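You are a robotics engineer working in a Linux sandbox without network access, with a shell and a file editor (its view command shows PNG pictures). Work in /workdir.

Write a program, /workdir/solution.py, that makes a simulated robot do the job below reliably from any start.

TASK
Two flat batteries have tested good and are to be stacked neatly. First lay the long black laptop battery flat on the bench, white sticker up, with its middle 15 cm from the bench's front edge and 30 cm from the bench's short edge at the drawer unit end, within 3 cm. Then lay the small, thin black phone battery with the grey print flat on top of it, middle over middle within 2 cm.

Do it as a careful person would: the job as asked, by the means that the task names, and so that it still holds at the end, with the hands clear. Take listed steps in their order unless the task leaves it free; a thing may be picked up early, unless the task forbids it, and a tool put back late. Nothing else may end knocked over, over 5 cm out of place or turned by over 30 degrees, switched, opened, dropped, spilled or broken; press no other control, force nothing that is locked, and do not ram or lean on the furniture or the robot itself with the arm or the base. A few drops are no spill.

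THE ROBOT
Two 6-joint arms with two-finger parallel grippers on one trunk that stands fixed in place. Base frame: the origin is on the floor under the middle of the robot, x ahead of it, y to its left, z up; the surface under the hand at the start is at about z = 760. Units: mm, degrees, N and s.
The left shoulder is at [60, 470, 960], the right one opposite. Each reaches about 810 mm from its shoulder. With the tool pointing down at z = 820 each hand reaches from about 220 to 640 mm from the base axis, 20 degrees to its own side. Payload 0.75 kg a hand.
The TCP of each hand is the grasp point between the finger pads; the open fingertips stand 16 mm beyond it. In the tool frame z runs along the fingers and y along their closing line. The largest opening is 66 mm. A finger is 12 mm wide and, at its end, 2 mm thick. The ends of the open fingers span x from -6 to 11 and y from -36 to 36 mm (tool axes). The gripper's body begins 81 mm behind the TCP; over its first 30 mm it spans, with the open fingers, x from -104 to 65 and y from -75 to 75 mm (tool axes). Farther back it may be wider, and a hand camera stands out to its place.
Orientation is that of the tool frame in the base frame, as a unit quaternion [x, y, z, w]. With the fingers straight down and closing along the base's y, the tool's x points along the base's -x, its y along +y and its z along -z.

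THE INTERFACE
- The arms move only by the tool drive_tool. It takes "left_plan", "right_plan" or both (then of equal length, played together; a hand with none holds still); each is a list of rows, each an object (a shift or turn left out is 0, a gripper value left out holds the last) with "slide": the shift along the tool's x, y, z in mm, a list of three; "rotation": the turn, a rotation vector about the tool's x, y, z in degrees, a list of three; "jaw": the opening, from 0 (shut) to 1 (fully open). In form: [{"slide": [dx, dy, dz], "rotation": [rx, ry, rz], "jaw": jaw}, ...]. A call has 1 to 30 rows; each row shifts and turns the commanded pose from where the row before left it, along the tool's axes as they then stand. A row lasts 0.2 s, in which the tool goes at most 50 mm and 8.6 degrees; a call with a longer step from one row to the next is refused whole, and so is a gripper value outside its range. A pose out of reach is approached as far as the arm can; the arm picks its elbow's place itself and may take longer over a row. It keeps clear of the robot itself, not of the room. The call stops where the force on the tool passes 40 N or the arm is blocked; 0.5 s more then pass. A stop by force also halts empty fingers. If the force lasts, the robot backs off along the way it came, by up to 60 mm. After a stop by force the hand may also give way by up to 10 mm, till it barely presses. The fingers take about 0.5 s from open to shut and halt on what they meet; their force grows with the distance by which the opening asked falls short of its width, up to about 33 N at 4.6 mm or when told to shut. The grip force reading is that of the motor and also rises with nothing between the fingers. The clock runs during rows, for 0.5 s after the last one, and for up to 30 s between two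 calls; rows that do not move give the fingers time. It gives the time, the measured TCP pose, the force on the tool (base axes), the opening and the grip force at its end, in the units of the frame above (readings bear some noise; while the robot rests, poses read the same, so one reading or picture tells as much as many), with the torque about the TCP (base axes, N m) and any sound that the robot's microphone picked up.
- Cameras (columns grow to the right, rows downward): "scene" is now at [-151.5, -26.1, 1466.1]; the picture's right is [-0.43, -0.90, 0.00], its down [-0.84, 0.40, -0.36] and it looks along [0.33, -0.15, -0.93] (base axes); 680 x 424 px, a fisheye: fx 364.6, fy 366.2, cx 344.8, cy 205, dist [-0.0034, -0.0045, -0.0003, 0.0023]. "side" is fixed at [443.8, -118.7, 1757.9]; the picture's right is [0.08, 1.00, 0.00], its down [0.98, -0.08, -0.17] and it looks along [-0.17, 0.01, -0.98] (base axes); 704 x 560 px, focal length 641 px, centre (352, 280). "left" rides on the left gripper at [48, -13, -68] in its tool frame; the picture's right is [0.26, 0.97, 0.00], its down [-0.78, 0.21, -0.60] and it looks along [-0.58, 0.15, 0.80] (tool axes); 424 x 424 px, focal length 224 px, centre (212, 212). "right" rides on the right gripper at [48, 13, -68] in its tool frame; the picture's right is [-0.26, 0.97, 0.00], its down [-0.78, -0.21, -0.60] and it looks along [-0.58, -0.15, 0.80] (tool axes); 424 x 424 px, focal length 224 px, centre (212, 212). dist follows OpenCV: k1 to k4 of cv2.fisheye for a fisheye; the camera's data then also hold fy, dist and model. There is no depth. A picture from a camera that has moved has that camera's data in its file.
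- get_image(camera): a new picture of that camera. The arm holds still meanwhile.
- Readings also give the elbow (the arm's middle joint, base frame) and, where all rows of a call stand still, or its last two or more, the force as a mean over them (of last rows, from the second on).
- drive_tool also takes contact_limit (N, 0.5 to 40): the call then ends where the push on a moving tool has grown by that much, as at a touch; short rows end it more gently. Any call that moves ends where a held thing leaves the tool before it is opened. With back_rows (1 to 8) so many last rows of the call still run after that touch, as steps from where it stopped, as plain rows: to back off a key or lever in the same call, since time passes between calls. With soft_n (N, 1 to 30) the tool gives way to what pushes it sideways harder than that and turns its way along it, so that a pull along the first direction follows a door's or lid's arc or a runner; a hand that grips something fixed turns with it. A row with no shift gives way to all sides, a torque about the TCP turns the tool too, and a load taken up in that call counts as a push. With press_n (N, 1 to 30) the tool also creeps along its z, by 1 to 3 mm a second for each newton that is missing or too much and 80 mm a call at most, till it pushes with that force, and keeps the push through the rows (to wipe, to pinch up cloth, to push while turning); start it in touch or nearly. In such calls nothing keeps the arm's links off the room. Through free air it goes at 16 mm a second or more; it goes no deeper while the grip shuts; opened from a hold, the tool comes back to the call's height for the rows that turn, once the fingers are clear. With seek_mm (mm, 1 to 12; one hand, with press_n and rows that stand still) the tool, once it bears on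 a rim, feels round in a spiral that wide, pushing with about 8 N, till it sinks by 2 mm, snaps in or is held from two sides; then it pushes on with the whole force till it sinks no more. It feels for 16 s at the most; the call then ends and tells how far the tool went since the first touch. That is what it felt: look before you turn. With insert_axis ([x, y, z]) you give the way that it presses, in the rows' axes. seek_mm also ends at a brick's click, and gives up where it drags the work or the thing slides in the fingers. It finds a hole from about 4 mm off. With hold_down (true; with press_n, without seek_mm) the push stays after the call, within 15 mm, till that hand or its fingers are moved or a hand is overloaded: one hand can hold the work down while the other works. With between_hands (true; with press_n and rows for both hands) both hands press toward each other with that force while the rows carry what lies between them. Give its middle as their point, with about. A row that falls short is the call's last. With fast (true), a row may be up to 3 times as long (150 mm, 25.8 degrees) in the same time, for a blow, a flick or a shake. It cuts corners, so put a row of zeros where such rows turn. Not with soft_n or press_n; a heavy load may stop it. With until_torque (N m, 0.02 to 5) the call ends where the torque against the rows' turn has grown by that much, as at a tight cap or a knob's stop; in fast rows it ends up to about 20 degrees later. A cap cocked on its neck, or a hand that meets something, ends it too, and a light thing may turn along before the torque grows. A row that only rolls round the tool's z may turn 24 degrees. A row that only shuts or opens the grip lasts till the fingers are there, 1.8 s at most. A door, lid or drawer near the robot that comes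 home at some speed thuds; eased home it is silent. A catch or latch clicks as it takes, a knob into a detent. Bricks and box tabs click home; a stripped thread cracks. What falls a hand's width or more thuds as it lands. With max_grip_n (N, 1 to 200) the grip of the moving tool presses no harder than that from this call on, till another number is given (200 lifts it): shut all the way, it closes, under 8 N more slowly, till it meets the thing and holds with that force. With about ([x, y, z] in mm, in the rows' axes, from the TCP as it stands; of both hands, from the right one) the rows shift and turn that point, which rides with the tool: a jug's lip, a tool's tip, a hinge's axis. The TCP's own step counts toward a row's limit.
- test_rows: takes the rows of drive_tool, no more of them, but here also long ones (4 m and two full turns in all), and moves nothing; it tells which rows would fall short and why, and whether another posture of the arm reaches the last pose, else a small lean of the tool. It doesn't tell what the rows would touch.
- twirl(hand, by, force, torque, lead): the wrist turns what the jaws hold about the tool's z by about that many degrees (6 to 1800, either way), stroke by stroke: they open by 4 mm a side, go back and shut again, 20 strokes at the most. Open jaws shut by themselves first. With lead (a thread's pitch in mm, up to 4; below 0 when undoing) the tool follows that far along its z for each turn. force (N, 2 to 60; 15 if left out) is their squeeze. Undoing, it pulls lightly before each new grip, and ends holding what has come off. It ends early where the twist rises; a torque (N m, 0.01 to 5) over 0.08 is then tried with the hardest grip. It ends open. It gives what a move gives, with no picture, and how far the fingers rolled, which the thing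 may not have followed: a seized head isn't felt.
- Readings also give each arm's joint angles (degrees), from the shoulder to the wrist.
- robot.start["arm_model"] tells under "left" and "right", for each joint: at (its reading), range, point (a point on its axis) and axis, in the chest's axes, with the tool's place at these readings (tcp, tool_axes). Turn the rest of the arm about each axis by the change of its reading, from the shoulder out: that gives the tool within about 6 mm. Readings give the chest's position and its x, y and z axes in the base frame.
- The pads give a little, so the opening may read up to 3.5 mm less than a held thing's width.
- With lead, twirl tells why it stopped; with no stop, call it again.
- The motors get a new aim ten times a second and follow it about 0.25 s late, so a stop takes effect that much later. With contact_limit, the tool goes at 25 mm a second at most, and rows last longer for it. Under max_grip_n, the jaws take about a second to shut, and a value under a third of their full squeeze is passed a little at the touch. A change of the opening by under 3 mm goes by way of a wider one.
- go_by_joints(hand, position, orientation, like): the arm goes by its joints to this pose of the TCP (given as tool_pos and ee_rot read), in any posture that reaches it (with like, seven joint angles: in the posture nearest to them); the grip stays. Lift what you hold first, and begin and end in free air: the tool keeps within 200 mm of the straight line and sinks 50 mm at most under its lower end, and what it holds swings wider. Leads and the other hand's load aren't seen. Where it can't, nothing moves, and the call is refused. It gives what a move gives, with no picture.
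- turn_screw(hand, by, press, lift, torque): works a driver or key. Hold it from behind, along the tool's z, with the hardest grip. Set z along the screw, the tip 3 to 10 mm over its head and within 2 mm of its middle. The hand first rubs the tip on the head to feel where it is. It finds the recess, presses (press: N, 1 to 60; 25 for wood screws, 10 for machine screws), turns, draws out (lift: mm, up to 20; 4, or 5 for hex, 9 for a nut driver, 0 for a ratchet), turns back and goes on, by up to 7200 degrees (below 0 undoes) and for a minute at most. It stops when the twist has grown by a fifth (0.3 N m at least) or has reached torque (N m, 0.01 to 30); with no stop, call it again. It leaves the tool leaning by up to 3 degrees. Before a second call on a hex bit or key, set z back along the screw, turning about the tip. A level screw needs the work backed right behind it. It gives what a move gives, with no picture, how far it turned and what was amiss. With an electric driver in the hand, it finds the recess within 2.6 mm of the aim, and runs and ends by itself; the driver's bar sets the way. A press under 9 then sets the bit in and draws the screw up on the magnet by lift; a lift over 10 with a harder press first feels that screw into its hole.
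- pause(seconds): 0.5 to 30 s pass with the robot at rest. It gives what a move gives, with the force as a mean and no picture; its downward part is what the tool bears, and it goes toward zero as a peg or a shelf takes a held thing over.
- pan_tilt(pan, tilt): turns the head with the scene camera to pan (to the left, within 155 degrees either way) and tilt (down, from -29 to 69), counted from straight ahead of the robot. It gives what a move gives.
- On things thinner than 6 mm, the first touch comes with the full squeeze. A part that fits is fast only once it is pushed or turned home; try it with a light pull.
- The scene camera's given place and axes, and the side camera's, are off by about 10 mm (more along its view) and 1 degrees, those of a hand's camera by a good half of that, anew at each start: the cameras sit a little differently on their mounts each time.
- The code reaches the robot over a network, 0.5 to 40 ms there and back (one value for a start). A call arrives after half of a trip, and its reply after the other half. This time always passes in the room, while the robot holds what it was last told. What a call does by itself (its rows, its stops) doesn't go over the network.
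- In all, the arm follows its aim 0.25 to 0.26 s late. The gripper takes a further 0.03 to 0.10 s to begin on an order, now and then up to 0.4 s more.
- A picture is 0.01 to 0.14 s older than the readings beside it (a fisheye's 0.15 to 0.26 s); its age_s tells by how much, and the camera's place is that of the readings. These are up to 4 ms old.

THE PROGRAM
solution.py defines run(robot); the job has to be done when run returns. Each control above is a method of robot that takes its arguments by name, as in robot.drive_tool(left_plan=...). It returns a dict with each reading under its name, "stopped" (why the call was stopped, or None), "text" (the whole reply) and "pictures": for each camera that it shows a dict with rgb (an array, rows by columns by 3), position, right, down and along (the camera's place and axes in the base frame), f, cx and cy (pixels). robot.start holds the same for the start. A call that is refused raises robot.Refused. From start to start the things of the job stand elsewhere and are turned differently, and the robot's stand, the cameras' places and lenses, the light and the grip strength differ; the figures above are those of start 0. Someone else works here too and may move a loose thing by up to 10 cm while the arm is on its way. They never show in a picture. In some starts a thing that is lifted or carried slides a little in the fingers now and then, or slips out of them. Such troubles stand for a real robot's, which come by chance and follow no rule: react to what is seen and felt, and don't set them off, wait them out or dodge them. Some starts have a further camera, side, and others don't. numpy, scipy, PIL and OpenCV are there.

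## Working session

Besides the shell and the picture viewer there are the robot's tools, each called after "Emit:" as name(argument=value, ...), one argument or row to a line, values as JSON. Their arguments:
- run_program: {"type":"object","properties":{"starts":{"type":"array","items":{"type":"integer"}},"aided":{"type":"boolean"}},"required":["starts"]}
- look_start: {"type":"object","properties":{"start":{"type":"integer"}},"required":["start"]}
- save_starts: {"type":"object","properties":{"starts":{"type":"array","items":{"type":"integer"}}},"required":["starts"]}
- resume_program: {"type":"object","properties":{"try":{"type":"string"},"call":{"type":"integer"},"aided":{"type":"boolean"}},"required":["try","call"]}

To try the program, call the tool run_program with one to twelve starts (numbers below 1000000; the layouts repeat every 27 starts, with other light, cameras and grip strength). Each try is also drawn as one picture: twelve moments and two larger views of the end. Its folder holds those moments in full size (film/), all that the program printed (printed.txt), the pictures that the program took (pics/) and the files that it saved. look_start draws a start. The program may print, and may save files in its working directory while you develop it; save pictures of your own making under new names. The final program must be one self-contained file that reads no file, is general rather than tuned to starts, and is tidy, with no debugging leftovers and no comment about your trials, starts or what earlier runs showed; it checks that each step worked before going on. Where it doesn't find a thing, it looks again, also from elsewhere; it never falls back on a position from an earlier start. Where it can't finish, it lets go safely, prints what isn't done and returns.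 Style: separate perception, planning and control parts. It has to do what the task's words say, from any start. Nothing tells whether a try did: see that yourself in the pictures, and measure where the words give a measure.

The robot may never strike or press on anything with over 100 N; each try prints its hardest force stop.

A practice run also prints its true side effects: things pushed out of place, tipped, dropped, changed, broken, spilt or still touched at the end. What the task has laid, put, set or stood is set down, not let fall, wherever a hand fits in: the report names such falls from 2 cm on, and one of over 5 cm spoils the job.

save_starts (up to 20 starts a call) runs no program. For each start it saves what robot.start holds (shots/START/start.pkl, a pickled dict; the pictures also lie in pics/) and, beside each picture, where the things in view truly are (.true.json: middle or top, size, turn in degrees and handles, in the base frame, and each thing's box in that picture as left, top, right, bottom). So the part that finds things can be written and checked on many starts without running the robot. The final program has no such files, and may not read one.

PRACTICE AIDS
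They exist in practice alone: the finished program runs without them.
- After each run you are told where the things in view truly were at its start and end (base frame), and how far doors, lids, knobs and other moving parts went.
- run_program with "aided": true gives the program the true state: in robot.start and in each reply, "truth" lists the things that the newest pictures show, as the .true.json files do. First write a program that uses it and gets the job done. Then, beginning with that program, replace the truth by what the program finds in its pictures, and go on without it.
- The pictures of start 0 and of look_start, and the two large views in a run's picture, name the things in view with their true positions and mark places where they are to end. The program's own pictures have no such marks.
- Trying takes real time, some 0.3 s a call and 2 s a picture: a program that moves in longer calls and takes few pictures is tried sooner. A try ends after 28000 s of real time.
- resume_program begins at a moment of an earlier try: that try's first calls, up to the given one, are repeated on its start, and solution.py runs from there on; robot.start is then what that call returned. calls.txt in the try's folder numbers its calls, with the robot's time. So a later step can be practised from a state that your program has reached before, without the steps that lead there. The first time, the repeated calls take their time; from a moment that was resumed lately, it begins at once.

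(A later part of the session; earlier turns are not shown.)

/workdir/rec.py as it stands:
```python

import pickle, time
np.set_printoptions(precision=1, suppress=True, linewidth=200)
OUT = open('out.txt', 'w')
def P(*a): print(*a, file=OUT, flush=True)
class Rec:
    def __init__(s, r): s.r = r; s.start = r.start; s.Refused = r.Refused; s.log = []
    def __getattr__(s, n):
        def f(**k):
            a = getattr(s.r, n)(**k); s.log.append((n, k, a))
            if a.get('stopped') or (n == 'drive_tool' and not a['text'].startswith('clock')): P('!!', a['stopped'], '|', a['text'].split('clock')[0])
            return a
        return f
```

Emit:
run_program(
  starts=[0,7,13],
  aided=true,
)

```text
start 0: the program ran to its end; ended at 690 s after 428 calls; force stops 0; side effects: none; picture: runs/010_start0/film.png
truly, at the start (base frame, mm): laptop battery middle [469.0, -196.0, 768.0], turned -90.0 degrees; bench end top [400.0, -140.0, 760.0], turned -90.0 degrees; phone battery middle [284.0, 92.0, 762.0], turned 122.0 degrees; print key middle [617.0, -390.0, 831.0], slid to -0.0 (shut 0.0, open 2.0); second network plug middle [417.0, 40.0, 765.0], turned -90.0 degrees; first network plug middle [417.0, 80.0, 765.0], turned -90.0 degrees; red test probe middle [569.0, -115.0, 765.0], turned -93.0 degrees; blue patch lead middle [477.0, 23.0, 763.0]; label printer middle [655.0, -362.0, 802.0], turned -90.0 degrees; black test probe middle [595.0, -120.0, 765.0], turned -93.0 degrees; blue memory bundle middle [506.0, 161.0, 785.0], turned -114.0 degrees; green memory bundle middle [520.0, 185.0, 770.0], turned -126.0 degrees; clear memory tray middle [522.0, 183.0, 768.0], turned -126.0 degrees; black test lead middle [625.0, -62.0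, 774.0]; cable test key middle [562.0, 156.0, 785.0], slid to -0.0 (shut 0.0, open 2.0); red test lead middle [588.0, 104.0, 788.0]
truly, at the end (base frame, mm): laptop battery middle [352.0, -116.0, 768.0], turned -91.0 degrees; bench end top [400.0, -140.0, 760.0], turned -90.0 degrees; phone battery middle [354.0, -115.0, 778.0], turned 89.0 degrees; monitor panel middle [747.0, 407.0, 950.0], turned to -0.0 degrees (shut 0.0, open 15.0); print key middle [617.0, -390.0, 831.0], slid to -0.0 (shut 0.0, open 2.0); ashtray collar middle [670.0, 439.0, 847.0], turned -102.0 degrees
truly, parts that move: print key slides from 0 (shut) to 2 (open) mm: -0 at the start, -0 to -0 on the way, -0 at the end; cable test key slides from 0 (shut) to 2 (open) mm: -0 at the start, -0 to -0 on the way, -0 at the end; monitor panel turns from 0 (shut) to 15 (open) degrees: -0 at the start, -0 to -0 on the way, -0 at the end; computer power button slides from 0 (shut) to 2 (open) mm: -0 at the start, -0 to -0 on the way, -0 at the end; meter dial turns from -60 (shut) to 60 (open) degrees: -60 at the start, -60 to -60 on the way, -60 at the end; mouse main button slides from 0 (shut) to 1 (open) mm: -0 at the start, -0 to -0 on the way, -0 at the end; mouse wheel turns from 0 (shut) to 360 (open) degrees: 0 at the start, 0 to 0 on the way, 0 at the end; mouse menu button slides from 0 (shut) to 1 (open) mm: -0 at the start, -0 to -0 on the way, -0 at the end
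Setback: the phone battery could not be found.
Setback: the phone battery could not be found.
Setback: the phone battery could not be found.
Setback: the phone battery could not be found.
Setback: the phone battery could not be found.
Setback: the phone battery could not be found.
Setback: the phone battery could not be found.
Setback: the phone battery could not be found.
Setback: the phone battery could not be found.
Setback: the phone battery could not be found.
Not done.

start 7: the program ran to its end; ended at 252 s after 155 calls; force stops 1, the hardest at 40 N; side effects: none; picture: runs/010_start7/film.png
truly, at the start (base frame, mm): laptop battery middle [566.0, -184.0, 768.0], turned -135.0 degrees; bench end top [537.0, -99.0, 760.0], turned -135.0 degrees; phone battery middle [614.0, 123.0, 762.0], turned -30.0 degrees; print key middle [514.0, -429.0, 831.0], slid to -0.0 (shut 0.0, open 2.0); label printer middle [561.0, -436.0, 802.0], turned -135.0 degrees
truly, at the end (base frame, mm): laptop battery middle [526.0, -47.0, 768.0], turned -135.0 degrees; bench end top [537.0, -99.0, 760.0], turned -135.0 degrees; phone battery middle [520.0, -51.0, 778.0], turned -44.0 degrees; print key middle [514.0, -429.0, 831.0], slid to -0.0 (shut 0.0, open 2.0)
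truly, parts that move: print key slides from 0 (shut) to 2 (open) mm: -0 at the start, -0 to -0 on the way, -0 at the end; computer power button slides from 0 (shut) to 2 (open) mm: -0 at the start, -0 to -0 on the way, -0 at the end; meter dial turns from -60 (shut) to 60 (open) degrees: -60 at the start, -60 to -60 on the way, -60 at the end; top drawer slides from 0 (shut) to 400 (open) mm: 0 at the start, 0 to 0 on the way, 0 at the end; cable test key slides from 0 (shut) to 2 (open) mm: -0 at the start, -0 to -0 on the way, -0 at the end; mouse main button slides from 0 (shut) to 1 (open) mm: -0 at the start, -0 to -0 on the way, -0 at the end; second network plug latch slides from 0 (shut) to 1 (open) mm: -0 at the start, -0 to -0 on the way, -0 at the end
Setback: the phone battery slipped out of the fingers.
Setback: the phone battery slipped out of the fingers.
Done: the laptop battery lies 153 mm from the front edge and 305 mm from the short edge, the phone battery 6 mm off its middle.

start 13: the program ran to its end; ended at 686 s after 420 calls; force stops 1, the hardest at 40 N; side effects: none; picture: runs/010_start13/film.png
truly, at the start (base frame, mm): laptop battery middle [561.0, -188.0, 768.0], turned -135.0 degrees; bench end top [537.0, -99.0, 760.0], turned -135.0 degrees; phone battery middle [618.0, 139.0, 762.0], turned -111.0 degrees; print key middle [514.0, -429.0, 831.0], slid to -0.0 (shut 0.0, open 2.0); red test probe middle [675.0, -201.0, 765.0], turned -138.0 degrees; label printer middle [561.0, -436.0, 802.0], turned -135.0 degrees; black test probe middle [690.0, -223.0, 765.0], turned -138.0 degrees; second network plug middle [677.0, 16.0, 765.0], turned -135.0 degrees; blue patch lead middle [707.0, -38.0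, 763.0]; first network plug middle [705.0, 45.0, 765.0], turned -135.0 degrees; black test lead middle [752.0, -203.0, 774.0]; black banana plug middle [771.0, -144.0, 795.0], turned 149.0 degrees; computer power button middle [667.0, -434.0, 796.0], slid to -0.0 (shut 0.0, open 2.0)
truly, at the end (base frame, mm): laptop battery middle [520.0, -49.0, 768.0], turned -136.0 degrees; bench end top [537.0, -99.0, 760.0], turned -135.0 degrees; phone battery middle [519.0, -49.0, 778.0], turned -135.0 degrees; print key middle [514.0, -429.0, 831.0], slid to -0.0 (shut 0.0, open 2.0)
truly, parts that move: print key slides from 0 (shut) to 2 (open) mm: -0 at the start, -0 to -0 on the way, -0 at the end; computer power button slides from 0 (shut) to 2 (open) mm: -0 at the start, -0 to -0 on the way, -0 at the end; meter dial turns from -60 (shut) to 60 (open) degrees: -60 at the start, -60 to -60 on the way, -60 at the end; top drawer slides from 0 (shut) to 400 (open) mm: 0 at the start, 0 to 0 on the way, 0 at the end; cable test key slides from 0 (shut) to 2 (open) mm: -0 at the start, -0 to -0 on the way, -0 at the end; second network plug latch slides from 0 (shut) to 1 (open) mm: -0 at the start, -0 to -0 on the way, -0 at the end; first network plug latch slides from 0 (shut) to 1 (open) mm: -0 at the start, -0 to -0 on the way, -0 at the end; mouse main button slides from 0 (shut) to 1 (open) mm: -0 at the start, -0 to -0 on the way, -0 at the end
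Setback: the laptop battery was not where it had been seen.
Setback: the phone battery could not be found.
Setback: the phone battery could not be found.
Setback: the phone battery could not be found.
Setback: the phone battery could not be found.
Setback: the phone battery could not be found.
Setback: the phone battery could not be found.
Setback: the phone battery could not be found.
Setback: the phone battery could not be found.
Setback: the phone battery could not be found.
Setback: the phone battery could not be found.
Not done.
```

```bash
cd /workdir && ls && wc -l src/* && cat mk.sh && cat src/a_base.py src/b_view.py src/c_print.py
```

```text
al.pkl
dev_common.py
e1.py
e2.py
e3.py
e4.py
e5.py
e6.py
fing.pkl
fits.pkl
lib.py
mk.sh
pc.py
pics
rec.py
runs
shots
solution.py
src
start0
t1.py
t10.py
t11.py
t12.py
t2.py
t3.py
t4.py
t5.py
t6.py
t7.py
t8.py
t9.py
trace.py
viz
xlib.py
  117 src/a_base.py
  171 src/b_view.py
  128 src/c_print.py
  179 src/d_bench.py
  184 src/e_plan.py
  272 src/f_arm.py
  132 src/g_job.py
 1183 total
cd /workdir; if [ "$1" = final ]; then cat src/[a-g]_*.py > solution.py; else cat src/[a-g]_*.py rec.py trace.py > solution.py; fi; python -c "import ast;ast.parse(open('solution.py').read())"
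"""Lay the laptop battery at its place on the bench, then stack the phone battery on it.

The program has four parts: perception (pictures to poses), planning (viewpoints, grips and
places), control (closed-loop arm moves) and the job, which looks, acts and looks again.
Lengths are in mm and angles in degrees, in the robot's base frame unless said otherwise.
"""
import copy
import itertools
from dataclasses import dataclass

import cv2
import numpy as np
from scipy.optimize import least_squares
from scipy.spatial.transform import Rotation

LAPTOP_PLACE = (150.0, 300.0)  # from the bench's front edge and from its short edge
BENCH_Z = 760.0
UP = np.array([0.0, 0.0, 1.0])
FULL_OPENING = 66.0
TIP = np.array([3.5, 0.0, 16.0])  # middle between the fingertips' ends, in the tool frame
TIP_HALF_WIDTH = 4.8


@dataclass(frozen=True)
class Battery:
    """A battery's size and the print on its top face, in its own axes (x along its length)."""
    name: str
    size: tuple
    window: tuple  # x from, x to, y from, y to: the part of the face that is matched
    marks: tuple   # the same for each printed patch, and how much lighter it is


LAPTOP = Battery("laptop battery", (262.0, 37.0, 16.0), (-80, 80, -16, 17), (
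    (28.9, 64.7, -8.9, 10.0, 1.0), (32.6, 60.5, -3.9, 6.5, -0.45), (34.5, 60.3, -6.8, -4.3, -0.35),
    (-67.2, -39.7, 5.6, 10.3, 0.54), (-36.6, -18.0, 5.6, 10.3, 0.51), (-16.7, 5.9, 5.6, 10.3, 0.63),
    (7.8, 23.3, 5.7, 10.2, 0.62), (-66.9, -50.7, -3.4, 1.8, 0.35), (-48.8, -22.1, -3.1, 1.5, 0.44),
    (-20.4, -3.9, -3.1, 1.9, 0.42), (-67.3, -3.1, -9.9, -5.8, 0.25),
    (-34.1, -31.4, 14.8, 17.1, 0.76), (-20.4, -17.4, 15.9, 17.6, 0.98)))
PHONE = Battery("phone battery", (61.0, 43.0, 5.0), (-34, 34, -25, 25), (
    (-30.5, 30.4, -21.4, 21.4, 1.0), (-28.2, 28.1, 0.0, 18.6, -0.84), (-28.1, 28.0, -19.4, -8.7, -0.84),
    (19.6, 27.6, -7.3, -1.3, -0.52), (-26.3, 16.4, -5.2, -3.1, 0.28), (-12.2, 25.1, -15.4, -13.0, 0.38)))


class Setback(Exception):
    """A step did not work; the message says which."""


# ======================================== Geometry ========================================

def wrap(angle, around=0.0):
    return (angle - around + 180) % 360 - 180 + around


def turn(angle):
    return Rotation.from_euler("z", angle, degrees=True)


def bearing(vector):
    return np.degrees(np.arctan2(vector[1], vector[0]))


def flat_distance(a, b):
    return np.hypot(*(a - b)[:2])


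@dataclass(frozen=True)
class Pose:
    """A place and an orientation. A battery's pose is that of the middle of its top face."""
    p: np.ndarray
    r: Rotation

    def __mul__(self, other):
        return Pose(self.apply(other.p), self.r * other.r)

    def inv(self):
        return Pose(-self.r.inv().apply(self.p), self.r.inv())

    def apply(self, points):
        return self.p + np.asarray(points, float) @ self.r.as_matrix().T

    def shifted(self, shift):
        return Pose(self.p + shift, self.r)

    def at_height(self, z):
        return Pose(np.array([*self.p[:2], z]), self.r)

    def levelled(self):
        return Pose(self.p, turn(self.yaw))

    @property
    def yaw(self):
        return bearing(self.r.apply([1, 0, 0]))

    @property
    def tilt(self):
        return np.degrees(np.arccos(np.clip(self.r.apply(UP)[2], -1, 1)))


FINGERS_DOWN = Rotation.from_matrix(np.diag([-1.0, 1.0, -1.0]))


def attitude(heading, lean=0.0, roll=0.0):
    """A hand whose camera looks along heading, with the fingers tipped that way by lean."""
    return Rotation.from_euler("ZXY", [heading, roll, -lean], degrees=True) * FINGERS_DOWN


def attitude_angles(rotation):
    heading, roll, back = (rotation * FINGERS_DOWN.inv()).as_euler("ZXY", degrees=True)
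    return np.array([heading, -back, roll])


def box_corners(battery, margin=0.0):
    length, width, height = battery.size
    return np.array([[x * (length / 2 + margin), y * (width / 2 + margin), -z * height]
                     for z in (0, 1) for x, y in ((1, 1), (-1, 1), (-1, -1), (1, -1))])


# ======================================= Perception =======================================

def camera_pose(picture):
    axes = np.array([picture[name] for name in ("right", "down", "along")]).T
    return Pose(np.array(picture["position"], float), Rotation.from_matrix(axes))


def blur(image, sigma):
    return cv2.GaussianBlur(image, (0, 0), sigma)


def sample(image, pixels):
    return cv2.remap(image, pixels.astype(np.float32), None, cv2.INTER_LINEAR,
                     borderMode=cv2.BORDER_REPLICATE)


class View:
    """A picture, its camera, and a mask of the pixels that nothing known hides."""

    def __init__(self, picture, pose=None):
        self.rgb = np.asarray(picture["rgb"], np.float32)
        self.grey = self.rgb.mean(axis=2)
        self.free = np.ones(self.grey.shape, np.uint8)
        self.pose = pose or camera_pose(picture)
        self.focal = np.array([picture["f"], picture.get("fy", picture["f"])])
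        self.centre = np.array([picture["cx"], picture["cy"]]) - 0.5
        self.fisheye = picture["dist"] if picture.get("model") == "fisheye" else None

    def _bend(self, angle):
        return angle * np.polyval([*self.fisheye[::-1], 1], angle ** 2)

    def project(self, points):
        local = (points - self.pose.p) @ self.pose.r.as_matrix()
        flat = local[..., :2] / np.maximum(local[..., 2:], 1.0)
        if self.fisheye is not None:
            radius = np.linalg.norm(flat, axis=-1, keepdims=True) + 1e-9
            flat = flat * self._bend(np.arctan(radius)) / radius
        return np.clip(self.centre + self.focal * flat, -2e4, 2e4)

    def rays(self, pixels):
        flat = (pixels - self.centre) / self.focal
        if self.fisheye is not None:
            radius = np.linalg.norm(flat, axis=-1, keepdims=True) + 1e-9
            angle = radius.copy()
            for _ in range(4):
                angle += radius - self._bend(angle)
            flat = flat * np.tan(angle) / radius
        return np.concatenate([flat, np.ones_like(flat[..., :1])], -1) @ self.pose.r.as_matrix().T

    def on_plane(self, rays, plane):
        """Where rays meet the xy plane of a pose, in that pose's x and y."""
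        axes = plane.r.as_matrix()
        origin, rays = (self.pose.p - plane.p) @ axes, rays @ axes
        return origin[:2] - rays[..., :2] * origin[2] / np.minimum(rays[..., 2:], -1e-3)

    def shows(self, points):
        pixels = self.project(points).astype(np.float32).reshape(len(points), -1, 2)
        return cv2.remap(self.free, pixels, None, cv2.INTER_NEAREST).reshape(points.shape[:-1]) > 0

    def placed(self, pose):
        other = copy.copy(self)
        other.pose = pose
        return other

    def hiding(self, pixels, margin=4):
        """This view without the convex hull of the pixels."""
        hidden = np.zeros_like(self.free)
        cv2.fillConvexPoly(hidden, cv2.convexHull(np.round(pixels).astype(np.int32)), 1)
        other = copy.copy(self)
        other.free = self.free & (1 - cv2.dilate(hidden, np.ones((2 * margin + 1,) * 2, np.uint8)))
        return other

    def hiding_battery(self, battery, pose):
        return self.hiding(self.project(pose.apply(box_corners(battery, 2.0))), 2)


def grid(middle, half, cell):
    """Points of a level square: rows run along y, columns along x."""
    steps = np.arange(-half, half + cell / 2, cell)
    return middle + np.stack(np.meshgrid(steps, steps, 0.0), -1)[:, :, 0]


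def masked_blur(image, mask, sigma):
    weight = mask.astype(np.float32)
    return blur(image * weight, sigma) / (blur(weight, sigma) + 1e-3)


# ---- The fingers in their own hand's camera ----

def finger_edges(opening, side):
    """A finger's end, inner and outer edge as the hand's camera sees them, in the tool frame."""
    ends = np.array([[[8.2, 0.0, 16], [-1.3, 0.0, 16]],
                     [[-1.3, 0.0, 16], [-19.1, 5.0, -34]],
                     [[14.6, 15.3, -14], [8.2, 3.1, 16]]])
    ends[..., 1] = side * (ends[..., 1] + opening / 2)
    return ends


def hide_fingers(view, tool, opening):
    for side in (-1, 1):
        _, inner, outer = view.project(tool.apply(finger_edges(opening, side)))
        view = view.hiding(np.array([*inner, *outer, inner[0] + 8 * (inner[1] - inner[0]),
                                     outer[1] + 12 * (outer[0] - outer[1])]))
    return view


class FingerOutline:
    """Points on the fingers' outline, to be matched to a picture of them against a light wall."""

    def __init__(self, view, opening):
        self.view = view
        self.image = blur(view.grey, 1.0)
        points, ways = [], []
        for side in (-1, 1):
            for (start, end), count in zip(finger_edges(opening, side), (5, 16, 16)):
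                points += [start + (end - start) * (i + 0.5) / count for i in range(count)]
                ways += [side * (end - start) / 100] * count
        self.points, self.ways = np.array(points), np.array(ways)

    def drawn(self, mount, shift=0.0):
        """The outline's pixels and outward normals for a camera at mount + shift."""
        view = self.view.placed(mount)
        pixels = view.project(self.points - shift)
        along = view.project(self.points + self.ways - shift) - pixels
        return pixels, along[..., ::-1] * [-1, 1] / np.linalg.norm(along, axis=-1, keepdims=True)

    def contrast(self, pixels, normals, span):
        inside = ((pixels > 3) & (pixels < np.array(self.image.shape[::-1]) - 4)).all(-1)
        return inside * abs(sample(self.image, pixels + span * normals)
                            - sample(self.image, pixels - span * normals))

    def found(self, mount):
        """The strongest edge near each outline point, and whether there is one."""
        pixels, normals = self.drawn(mount)
        tried = pixels[:, None] + normals[:, None] * np.linspace(-4, 4, 33)[:, None]
        contrast = self.contrast(tried, normals[:, None], 1.2)
        return tried[np.arange(len(tried)), contrast.argmax(1)], contrast.max(1) > 4


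def refine_mount(outlines, given, shift):
    """The mount near given + shift that fits the outlines best, and the share of them it fits."""
    def mount(x):
        return Pose(given.p + x[:3], Rotation.from_rotvec(x[3:], degrees=True) * given.r)

    def misses(x):
        parts = []
        for outline, (edge, clear) in zip(outlines, edges):
            pixels, normals = outline.drawn(mount(x))
            parts.append(((edge - pixels) * normals).sum(1)[clear])
        return np.concatenate(parts)

    error = np.r_[shift, 0, 0, 0]
    for _ in range(3):
        edges = [outline.found(mount(error)) for outline in outlines]
        error = least_squares(lambda x: np.r_[2 * misses(x), x[:3] / 6, x[3:] / 0.6],
                              error, loss="soft_l1").x
    return mount(error), (abs(misses(error)) < 1.0).sum() / sum(len(o.points) for o in outlines)


def calibrate_mount(outlines, given):
    """The camera's true pose in the tool frame, and the share of the outlines that it fits."""
    shifts = np.mgrid[-21:22:1.5, -12:13:1.5, -21:22:1.5].reshape(3, -1).T
    score = sum(np.tanh(o.contrast(*o.drawn(given, shifts[:, None]), 3.0) / 20).sum(1) for o in outlines)
    fits = []
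    for _ in range(5):
        shift = shifts[score.argmax()]
        fits.append(refine_mount(outlines, given, shift))
        score[np.linalg.norm(shifts - shift, axis=1) < 4] = 0
    return max(fits, key=lambda fit: fit[1])


# ---- The batteries, by their print ----

@dataclass(frozen=True)
class Sighting:
    pose: Pose
    score: float  # correlation of the picture with the print


def draw_print(battery, points, softness):
    """The print's brightness at points of the top face, with edges as soft as given."""
    image = 0.0
    for x0, x1, y0, y1, level in battery.marks:
        inside = np.tanh((points - (x0, y0)) / softness) - np.tanh((points - (x1, y1)) / softness)
        image = image + level / 4 * inside[..., 0] * inside[..., 1]
    return image


def window_points(battery):
    x0, x1, y0, y1 = battery.window
    return np.stack(np.meshgrid(np.linspace(x0, x1, 17), np.linspace(y0, y1, 9), 0.0), -1).reshape(-1, 3)


def fit_print_once(view, battery, pose, expected, smoothing):
    """Move pose until the print, blurred by smoothing, matches the picture; None if out of view."""
    window = pose.apply(window_points(battery))
    shown = view.shows(window)
    if shown.mean() < 0.35:
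        return None
    outline = view.project(window[shown]).astype(np.int32)
    side = np.sqrt(cv2.contourArea(cv2.convexHull(outline)))
    stride = max(1, int(side / 50))
    sigma = max(smoothing * np.clip(side / 70, 0.4, 2.0), stride / 2)
    low = np.maximum(outline.min(0) - 12, 0)
    high = np.minimum(outline.max(0) + 12, view.grey.shape[::-1])
    pixels = np.mgrid[low[0]:high[0]:stride, low[1]:high[1]:stride].reshape(2, -1).T
    rays = view.rays(pixels)
    face = view.on_plane(rays, pose)
    pixel_size = np.hypot(*(view.on_plane(view.rays(pixels + d), pose) - face for d in np.eye(2)))
    pad = np.minimum(sigma * pixel_size, 4)
    keep = ((face > battery.window[::2] - pad) & (face < battery.window[1::2] + pad)).all(1)
    keep &= view.free[pixels[:, 1], pixels[:, 0]] > 0
    if keep.sum() < 60:
        return None
    pixels, rays = pixels[keep], rays[keep]
    softness = 1.2 * np.hypot(sigma, 0.8) * pixel_size[keep]
    shading = np.linalg.qr(np.c_[np.ones(len(pixels)), face[keep]])[0]

    def pattern(values):
        values = values - shading @ (shading.T @ values)
        return values / (np.linalg.norm(values) + 1e-9)

    def moved(x):
        return Pose(pose.p + x[:3], Rotation.from_rotvec(x[3:], degrees=True) * pose.r)

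    def drawn(x):
        return pattern(draw_print(battery, view.on_plane(rays, moved(x)), softness))

    seen = pattern(masked_blur(view.grey, view.free, sigma)[pixels[:, 1], pixels[:, 0]])
    weight = np.sqrt(10 * min(len(pixels) * stride ** 2 / (4 * sigma ** 2 + 4), 300))

    def misfit(x):
        trial = moved(x)
        return np.r_[weight * (drawn(x) - seen), (trial.p[2] - expected.p[2]) / 8,
                     np.degrees(trial.r.apply(UP) - expected.r.apply(UP)) / 4]

    # The solver scales its steps by the unknowns, so they are counted from one.
    best = least_squares(lambda x: misfit(x - 1), np.ones(6), diff_step=1e-2,
                         ftol=1e-3, xtol=1e-3, max_nfev=15).x - 1
    return Sighting(moved(best), drawn(best) @ seen)


def fit_print(view, battery, guess):
    """The battery's pose refined from a guess, coarse to fine; None if the print is not there."""
    sighting = Sighting(guess, 0.0)
    for smoothing in (3.0, 1.5, 0.6):
        sighting = fit_print_once(view, battery, sighting.pose, guess, smoothing)
        if sighting is None or sighting.score < 0.4:
            return None
    change = Pose(sighting.pose.p - guess.p, guess.r.inv() * sighting.pose.r)
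    return sighting if sighting.score > 0.8 and change.tilt < 25 and abs(change.p[2]) < 35 else None


def print_guesses(view, battery, middle, radius, count):
    """The level poses within radius of middle where the picture looks most like the print."""
    cell, x0, x1, y0, y1 = 2.0, *battery.window
    extent = np.hypot(x1, y1)
    points = grid(middle, radius + extent, cell)
    shown = view.shows(points)
    image = np.log(sample(view.grey, view.project(points)) + 12)
    image = blur((image - masked_blur(image, shown, 12 / cell)) * shown, 1.5 / cell)
    around = grid(np.zeros(3), cell * np.ceil(extent / cell), cell)
    best, best_yaw = np.zeros_like(image), np.zeros_like(image)
    for yaw in np.linspace(0, 360, int(extent), endpoint=False):
        face = (around @ turn(yaw).as_matrix())[..., :2]
        inside = ((face > (x0 - 3, y0 - 3)) & (face < (x1 + 3, y1 + 3))).all(-1).astype(np.float32)
        template = draw_print(battery, face, 3.0).astype(np.float32)
        template -= blur(template, 12 / cell)
        template = (template - template[inside > 0].mean()) * inside
        power = np.maximum(cv2.filter2D(image ** 2, -1, inside), 0) + inside.sum() * 0.04 ** 2
        match = cv2.filter2D(image, -1, template / np.linalg.norm(template)) / np.sqrt(power)
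        best_yaw[match > best] = yaw
        best = np.maximum(best, match)
    best[np.linalg.norm(points - middle, axis=-1) > radius] = 0
    for _ in range(count):
        row, column = np.unravel_index(best.argmax(), best.shape)
        if best[row, column] < 0.25:
            return
        yield Pose(points[row, column], turn(best_yaw[row, column]))
        cv2.circle(best, (int(column), int(row)), int(14 / cell), 0, -1)


def search_print(view, battery, middle, radius, count=5):
    """The best sighting of the battery within radius of middle, or None."""
    sightings = [fit_print(view, battery, Pose(guess.p, guess.r * turn(flip)))
                 for guess in print_guesses(view, battery, middle, radius, count)
                 for flip in ((0, 180) if battery is PHONE else (0,))]
    return max(filter(None, sightings), key=lambda s: s.score, default=None)


def track_print(view, battery, guess, radius):
    """The battery where it was expected, or else anywhere within radius of there."""
    near = fit_print(view, battery, guess)
    if near and near.score > 0.88:
        return near
    sightings = [near, search_print(view, battery, guess.p, radius, 3)]
    return max(filter(None, sightings), key=lambda s: s.score, default=None)
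```

```bash
cd /workdir && cat src/d_bench.py src/e_plan.py
```

```text
# ---- The bench, from several views of its top ----

CELL = 2.5  # of the top views in which the bench is studied


def level_plane(z):
    return Pose(z * UP, Rotation.identity())


def texture(view, points):
    """The fine mottling that a view shows at points of the bench top, at even contrast."""
    shown = view.shows(points)
    image = np.log(sample(view.grey, view.project(points)) + 12)
    detail = (masked_blur(image, shown, 0.9) - masked_blur(image, shown, 5)) * shown
    return detail / (np.sqrt(blur(detail ** 2, 5)) + 0.01), shown


def peak(scores):
    """The highest score and its (x, y) between the pixels; None if it lies on the border."""
    _, best, _, (x, y) = cv2.minMaxLoc(scores)
    if not (0 < x < scores.shape[1] - 1 and 0 < y < scores.shape[0] - 1):
        return None
    a, b, c = np.array([scores[y, x - 1:x + 2], scores[y - 1:y + 2, x]]).T
    return best, np.array([x, y]) + (a - c) / (2 * (a - 2 * b + c) - 1e-9)


def tie_points(views, middle, search, patch=11):
    """For each pair of views, the pixels at which both show the same spots of the bench top."""
    points = grid(middle, 420, CELL)
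    textures = [texture(view, points) for view in views]
    ties, reach = [], patch + search
    for i, j in itertools.combinations(range(len(views)), 2):
        (first, shown), (second, shown_too) = textures[i], textures[j]
        shared = cv2.erode((shown & shown_too).astype(np.uint8), np.ones((2 * patch + 1,) * 2))
        pairs = []
        for y, x in itertools.product(range(reach, len(points) - reach, 12), repeat=2):
            found = shared[y, x] and peak(cv2.matchTemplate(
                second[y - reach:y + reach + 1, x - reach:x + reach + 1],
                first[y - patch:y + patch + 1, x - patch:x + patch + 1], cv2.TM_CCOEFF_NORMED))
            if found and found[0] > 0.5:
                pairs.append((points[y, x], points[y, x] + np.r_[CELL * (found[1] - search), 0]))
        if pairs:
            here, there = np.swapaxes(pairs, 0, 1)
            ties.append((i, j, views[i].project(here), views[j].project(there)))
    return ties


def align_views(views, tips, rulers, middle):
    """Correct the views' poses until they agree on the bench top; None if they do not.

    tips are the fingertips' places, which are read more truly than the hand's attitude.
    rulers maps a view's index to two pixels that show the ends of the laptop battery's window.
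    """
    bench, battery_top = level_plane(BENCH_Z), level_plane(BENCH_Z + LAPTOP.size[2])

    def corrected(x):
        turns = Rotation.from_rotvec(x[:, 3:], degrees=True)
        return [view.placed(Pose(tip + x[i, :3], turns[i]) * view.pose.shifted(-tip))
                for i, (view, tip) in enumerate(zip(views, tips))]

    def spot(view, pixels, plane):
        return view.on_plane(view.rays(pixels), plane)

    def gaps(x):
        trial = corrected(x)
        return np.concatenate([spot(trial[i], a, bench) - spot(trial[j], b, bench) for i, j, a, b in ties])

    def misfit(x, softness):
        x = x.reshape(-1, 6)
        trial, gap = corrected(x), gaps(x) / softness
        size = np.linalg.norm(gap, axis=1, keepdims=True) + 1e-9
        lengths = [np.linalg.norm(np.subtract(*spot(trial[i], ends, battery_top))) for i, ends in rulers.items()]
        return np.r_[(gap * np.sqrt(np.log1p(size ** 2)) / size).ravel(),
                     np.array(lengths) - (LAPTOP.window[1] - LAPTOP.window[0]),
                     (x / [6, 6, 6, 8, 8, 8]).ravel(), (x - x.mean(0))[:, 3:].ravel() / 2]

    errors = np.zeros((len(views), 6))
    for search, softness in ((14, 8.0), (6, 2.0), (3, 0.8)):
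        ties = tie_points(corrected(errors), middle, search)
        if not ties:
            return None
        errors = least_squares(lambda x: misfit(x - 1, softness), errors.ravel() + 1,
                               ftol=1e-4, max_nfev=25).x.reshape(-1, 6) - 1
    agreeing = np.linalg.norm(gaps(errors), axis=1) < 1.5
    return corrected(errors) if agreeing.sum() > 15 * len(views) else None


def edge_evidence(tops, axis):
    """How surely all views show a step across the given picture axis at each point; NaN if unseen."""
    steps = []
    for image, shown in tops:
        inner = cv2.erode(shown.astype(np.uint8), np.ones((7, 7))) > 0
        sigmas = (0.5, 5.0) if axis == 1 else (5.0, 0.5)
        slope = np.gradient(cv2.GaussianBlur(image, (0, 0), sigmaX=sigmas[0], sigmaY=sigmas[1]), axis=axis)
        size = np.linalg.norm(slope, axis=-1)
        around = np.maximum(np.roll(size, 3, axis), np.roll(size, -3, axis))
        steps.append(np.where(inner, np.clip((size - around) / (size + 0.01), 0, 1), np.nan))
    steps = np.sort(steps, axis=0)
    count = np.isfinite(steps).sum(0)
    return np.where(count >= 2, np.take_along_axis(steps, (count // 3)[None], 0)[0], np.nan)


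def line_scores(evidence, axis, length):
    """The mean evidence along the stretch that starts at each point; stretches little seen lose."""
    def ahead(values):
        kernel = np.ones((length, 1) if axis == 0 else (1, length))
        return cv2.filter2D(values.astype(np.float32), -1, kernel, anchor=(0, 0), borderType=cv2.BORDER_CONSTANT)
    return ahead(np.nan_to_num(evidence)) / (ahead(np.isfinite(evidence)) + length / 4)


def find_corner(views, inside):
    """The corner at the right end of the bench's front edge, given a point on the bench; or None.

    The pose's x leads in from the front edge and its y in from the short edge. Of several lines
    the innermost is taken, since the robot's own deck may run alongside the bench.
    """
    images = [np.log(blur(view.rgb, 0.6) + 12) for view in views]

    def scores(yaw, cell):
        square = grid(np.zeros(3), 450, cell)
        points = Pose(inside, turn(yaw)).apply(square)
        tops = [(sample(image, view.project(points)), view.shows(points)) for view, image in zip(views, images)]
        front, short = (line_scores(edge_evidence(tops, 1 - axis), axis, int(325 / cell)) for axis in (0, 1))
        return front * short * (square[..., :2] < -30).all(-1), np.minimum(front, short), points

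    rough = max(np.arange(-74, 45, 2.0), key=lambda yaw: scores(yaw, 2 * CELL)[0].max())
    yaw = max(rough + np.arange(-2, 2.1, 0.5), key=lambda yaw: scores(yaw, CELL)[0].max())
    score, weaker, points = scores(yaw, CELL)
    corners = (score == cv2.dilate(score, np.ones((7, 7)))) & (score > 0.62 * score.max()) & (weaker > 0.27)
    if not corners.any():
        return None
    return Pose(min(points[corners], key=lambda point: flat_distance(point, inside)), turn(yaw))


# ---- The whole scene ----

def sight_batteries(view, guesses, radius):
    """The batteries' poses in one view; the phone battery comes first, as it may lie on the other."""
    poses = {}
    for battery in (PHONE, LAPTOP):
        sighting = track_print(view, battery, guesses[battery], radius) if battery in guesses else None
        if sighting:
            poses[battery] = sighting.pose
            view = view.hiding_battery(battery, sighting.pose)
    return poses


def triangulate(sightings):
    """One level pose from (camera place, pose) pairs; None unless two of them agree."""
    groups = [[s for s in sightings if flat_distance(s[1].p, other.p) < 15] for _, other in sightings]
    group = max(groups, key=len, default=[])
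    if len(group) < 2:
        return None
    rays = [(pose.p - camera) / np.linalg.norm(pose.p - camera) for camera, pose in group]
    weights = [np.eye(3) - 0.98 * np.outer(ray, ray) for ray in rays]
    point = np.linalg.solve(sum(weights), sum(w @ pose.p for w, (_, pose) in zip(weights, group)))
    return Pose(point, turn(np.median([wrap(pose.yaw, group[0][1].yaw) for _, pose in group])))


def measure_scene(views, tips, guesses):
    """The bench's corner and the batteries' poses from views of one hand, as far as they show."""
    sighted = [sight_batteries(view, guesses, 140) for view in views]
    ends = [[LAPTOP.window[0], 0, 0], [LAPTOP.window[1], 0, 0]]
    rulers = {i: views[i].project(seen[LAPTOP].apply(ends)) for i, seen in enumerate(sighted) if LAPTOP in seen}
    aligned = align_views(views, tips, rulers, np.r_[np.mean(tips, axis=0)[:2], BENCH_Z])
    if aligned is None:
        return None, {}
    poses = {}
    for battery in (LAPTOP, PHONE):
        pose = triangulate([(new.pose.p, new.pose * old.pose.inv() * seen[battery])
                            for old, new, seen in zip(views, aligned, sighted) if battery in seen])
        if pose:
            poses[battery] = pose
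    if LAPTOP not in poses:
        return None, poses
    bare = [view.hiding_battery(LAPTOP, poses[LAPTOP]) for view in aligned]
    return find_corner(bare, poses[LAPTOP].at_height(BENCH_Z).p), poses


# ======================================== Planning ========================================

class ArmModel:
    """The kinematics of one arm."""

    def __init__(self, start, side):
        model = start["arm_model"][side]
        chest = Pose(np.array(start["chest position"], float),
                     Rotation.from_matrix(np.array(start["chest axes"]).T))
        self.angles = np.array(model["at"], float)
        self.points = chest.apply(model["point"])
        self.axes = chest.r.apply(model["axis"])
        self.shoulder, elbow, wrist = self.points[[1, 3, 5]]
        self.length = np.linalg.norm(elbow - self.shoulder) + np.linalg.norm(wrist - elbow)
        self.wrist = np.array([0, 0, -np.linalg.norm(chest.apply(model["tcp"]) - wrist)]) - TIP

    def jacobian(self, angles, tip):
        """The tip's shift and turn for one degree of each joint."""
        link, columns = Pose(np.zeros(3), Rotation.identity()), []
        for point, axis, angle in zip(self.points, self.axes, angles - self.angles):
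            way = link.r.apply(axis)
            columns.append(np.r_[np.radians(np.cross(way, tip - link.apply(point))), way])
            spin = Rotation.from_rotvec(axis * angle, degrees=True)
            link = link * Pose(point - spin.apply(point), spin)
        return np.array(columns).T

    def azimuth(self, point):
        return bearing(point - self.shoulder)

    def spare_reach(self, pose):
        return self.length - np.linalg.norm(pose.apply(self.wrist) - self.shoulder)

    def path(self, start, goal, step, angle_step):
        """Poses on the straight way to goal, turning the way round that the wrist allows."""
        ends = [attitude_angles(pose.r) for pose in (start, goal)]
        for angles, pose in zip(ends, (start, goal)):
            angles[0] = wrap(angles[0], self.azimuth(pose.p))
        count = int(np.ceil(max(np.linalg.norm(goal.p - start.p) / step,
                                np.linalg.norm(ends[1] - ends[0]) / angle_step, 1)))
        return [Pose(start.p + (goal.p - start.p) * i / count,
                     attitude(*(ends[0] + (ends[1] - ends[0]) * i / count)))
                for i in range(1, count + 1)]


# ---- Where to look from ----

def rest_pose(model, heading=0.0, lean=70.0):
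    """High up and clear of the bench, with the hand's camera facing the wall."""
    return Pose(model.shoulder + turn(heading).apply([490, 0, 300]), attitude(heading, lean))


def lookout(model, point, heading, lean):
    """A pose to look from, drawn in toward the shoulder as far as the arm's reach needs."""
    pose = Pose(point, attitude(heading, lean))
    while model.spare_reach(pose) < 25:
        inward = model.shoulder - pose.apply(model.wrist)
        pose = pose.shifted(5 * inward / np.linalg.norm(inward))
    return pose


def survey_lookouts(model, laptop, attempt):
    """Four views along the laptop battery from the robot's side of it, other ones at each attempt."""
    heading = model.azimuth(laptop.p) + 35
    heading += wrap(2 * (laptop.yaw - heading)) / 2
    back, aside, swing = [(0, 0, 0), (60, 40, 0), (20, 70, -30), (100, -30, 25)][attempt % 4]
    return [lookout(model, laptop.at_height(BENCH_Z + 270).p + turn(heading).apply([x - back, y + aside, 0]),
                    heading + 10 + swing, lean)
            for x, y, lean in ((-125, 60, -22), (-125, 160, -22), (-45, 150, -18), (-45, 60, -18))]


def sweep_lookouts(model):
    """Views that together cover what an arm can reach on the bench."""
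    inward = -np.sign(model.shoulder[1])
    return [lookout(model, np.r_[model.shoulder[:2], BENCH_Z + 230] + turn(angle).apply([470, 0, 0]), angle, 0)
            for angle in inward * np.array([10, 30, 50])]


# ---- Where the batteries go ----

def gap_between(first, first_pose, second, second_pose):
    """The clear distance between two batteries seen from above; below zero if they overlap."""
    outlines = [pose.apply(box_corners(battery)) for battery, pose in ((first, first_pose), (second, second_pose))]
    ways = [turn(pose.yaw + angle).apply([1, 0, 0]) for pose in (first_pose, second_pose)
            for angle in (0, 90, 180, 270)]
    return max((outlines[0] @ way).min() - (outlines[1] @ way).max() for way in ways)


def laptop_target(bench):
    return Pose(bench.apply([*LAPTOP_PLACE, LAPTOP.size[2]]), bench.r * turn(90))


def laptop_place(bench, phone):
    """The target, edged away from the phone battery if that lies close; None if it is in the way."""
    target = laptop_target(bench)
    away = (target.p - phone.p) * [1, 1, 0]
    for shift, gap in ((0, 20), (4, 20), (8, 5)):
        place = target.shifted(shift * away / (np.linalg.norm(away) + 1e-6))
        if gap_between(LAPTOP, place, PHONE, phone) > gap:
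            return place
    return None


def aside_place(bench, laptop, phone):
    """A spot for the phone battery between the front edge and the laptop battery's place."""
    spots = [Pose(bench.apply([70, y, PHONE.size[2]]), bench.r * turn(90)) for y in range(100, 501, 100)]
    return min(spots, key=lambda spot: (gap_between(PHONE, spot, LAPTOP, laptop) < 20,
                                        flat_distance(spot.p, phone.p)))


def on_top_of(laptop):
    return laptop.levelled().shifted(PHONE.size[2] * UP)


# ---- How they are gripped ----

HAND_BULK = np.array([[70, -35, -75], [70, 35, -75], [62, -75, -127], [62, 75, -127],
                      [-108, -75, -97], [-108, 75, -97]])  # camera and body, from the tips
DECK_FRONT, DECK_TOP = 170.0, 820.0  # of the robot's own trunk
CLUTTER_HEIGHT = 45.0


@dataclass(frozen=True)
class Grip:
    side: str
    heading: float  # of the hand, from the battery's length
    lean: float
    twist: float    # of the battery when laid down, from its place's own yaw

    def width(self, battery):
        return battery.size[0 if self.heading % 180 else 1]

    def opening(self, battery):
        return min(self.width(battery) + 22, FULL_OPENING)

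    def hand(self, battery, pose):
        """The fingertips round the battery's middle, their lowest corners level with its underside."""
        rise = TIP_HALF_WIDTH * abs(np.sin(np.radians(self.lean))) - battery.size[2]
        return Pose(pose.p + rise * UP, attitude(pose.yaw + self.heading, self.lean))

    def laid(self, place):
        return Pose(place.p, place.r * turn(self.twist))


def posture_cost(model, hand, bench):
    """How awkward a pose near the bench is: for reach, for the wrist, and for the hand's bulk."""
    spare = model.spare_reach(hand)
    wrist_turn = abs(wrap(attitude_angles(hand.r)[0] - model.azimuth(hand.p)))
    bulk = hand.apply(HAND_BULK)
    if spare < 10 or wrist_turn > 140 or ((bulk[:, 0] < DECK_FRONT + 15) & (bulk[:, 2] < DECK_TOP + 20)).any():
        return np.inf
    # The bench is clear from its corner up to the batteries; beyond them other things may stand.
    on_bench = bench.inv().apply(bulk)
    beyond = (on_bench[:, :2] > np.maximum(bench.inv().apply(hand.p)[:2], LAPTOP_PLACE) + 35).any(1)
    beyond &= (on_bench[:, :2] > 0).all(1)
    return (max(0, 50 - spare) ** 2 / 100 + max(0, wrist_turn - 100) ** 2 / 200
            + (beyond * np.maximum(CLUTTER_HEIGHT - on_bench[:, 2], 0)).max() / 2)


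def fingers_blocked(hand, opening, laptop):
    """Whether an open finger would come down on the laptop battery's side."""
    tips = hand.apply([[x, y * (opening / 2 + d), 0] for x in (-8, 8) for y in (-1, 1) for d in (0, 10)])
    tips = laptop.inv().apply(tips)
    return ((abs(tips[:, :2]) < np.array(LAPTOP.size[:2]) / 2 + 2).all(1) & (tips[:, 2] < -6)).any()


def choose_grip(models, battery, poses, place, bench, failures):
    """The easiest grip with which one hand can both pick the battery up and lay it at place."""
    def cost(grip):
        pick, lay = grip.hand(battery, poses[battery]), grip.hand(battery, grip.laid(place))
        total = sum(posture_cost(models[grip.side], hand, bench) for hand in (pick, lay))
        total += (grip.lean - 12) ** 2 / 100 + 4 * failures.count((battery, grip.side, grip.width(battery)))
        total += abs(wrap(poses[battery].yaw - place.yaw - grip.twist)) / (180 if battery is PHONE else 10)
        total += 8 * (grip.opening(battery) - grip.width(battery) < 10) + 2 * bool(grip.twist % 180)
        if battery is PHONE:
            total += 30 * fingers_blocked(pick, grip.opening(battery), poses[LAPTOP])
        return total

    ways = (0, 90, 180, 270) if battery is PHONE else (0, 180)
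    best = min(itertools.starmap(Grip, itertools.product(models, ways, range(0, 39, 2), ways)), key=cost)
    if np.isinf(cost(best)):
        raise Setback(f"no hand reaches both the {battery.name} and its place")
    return best
```

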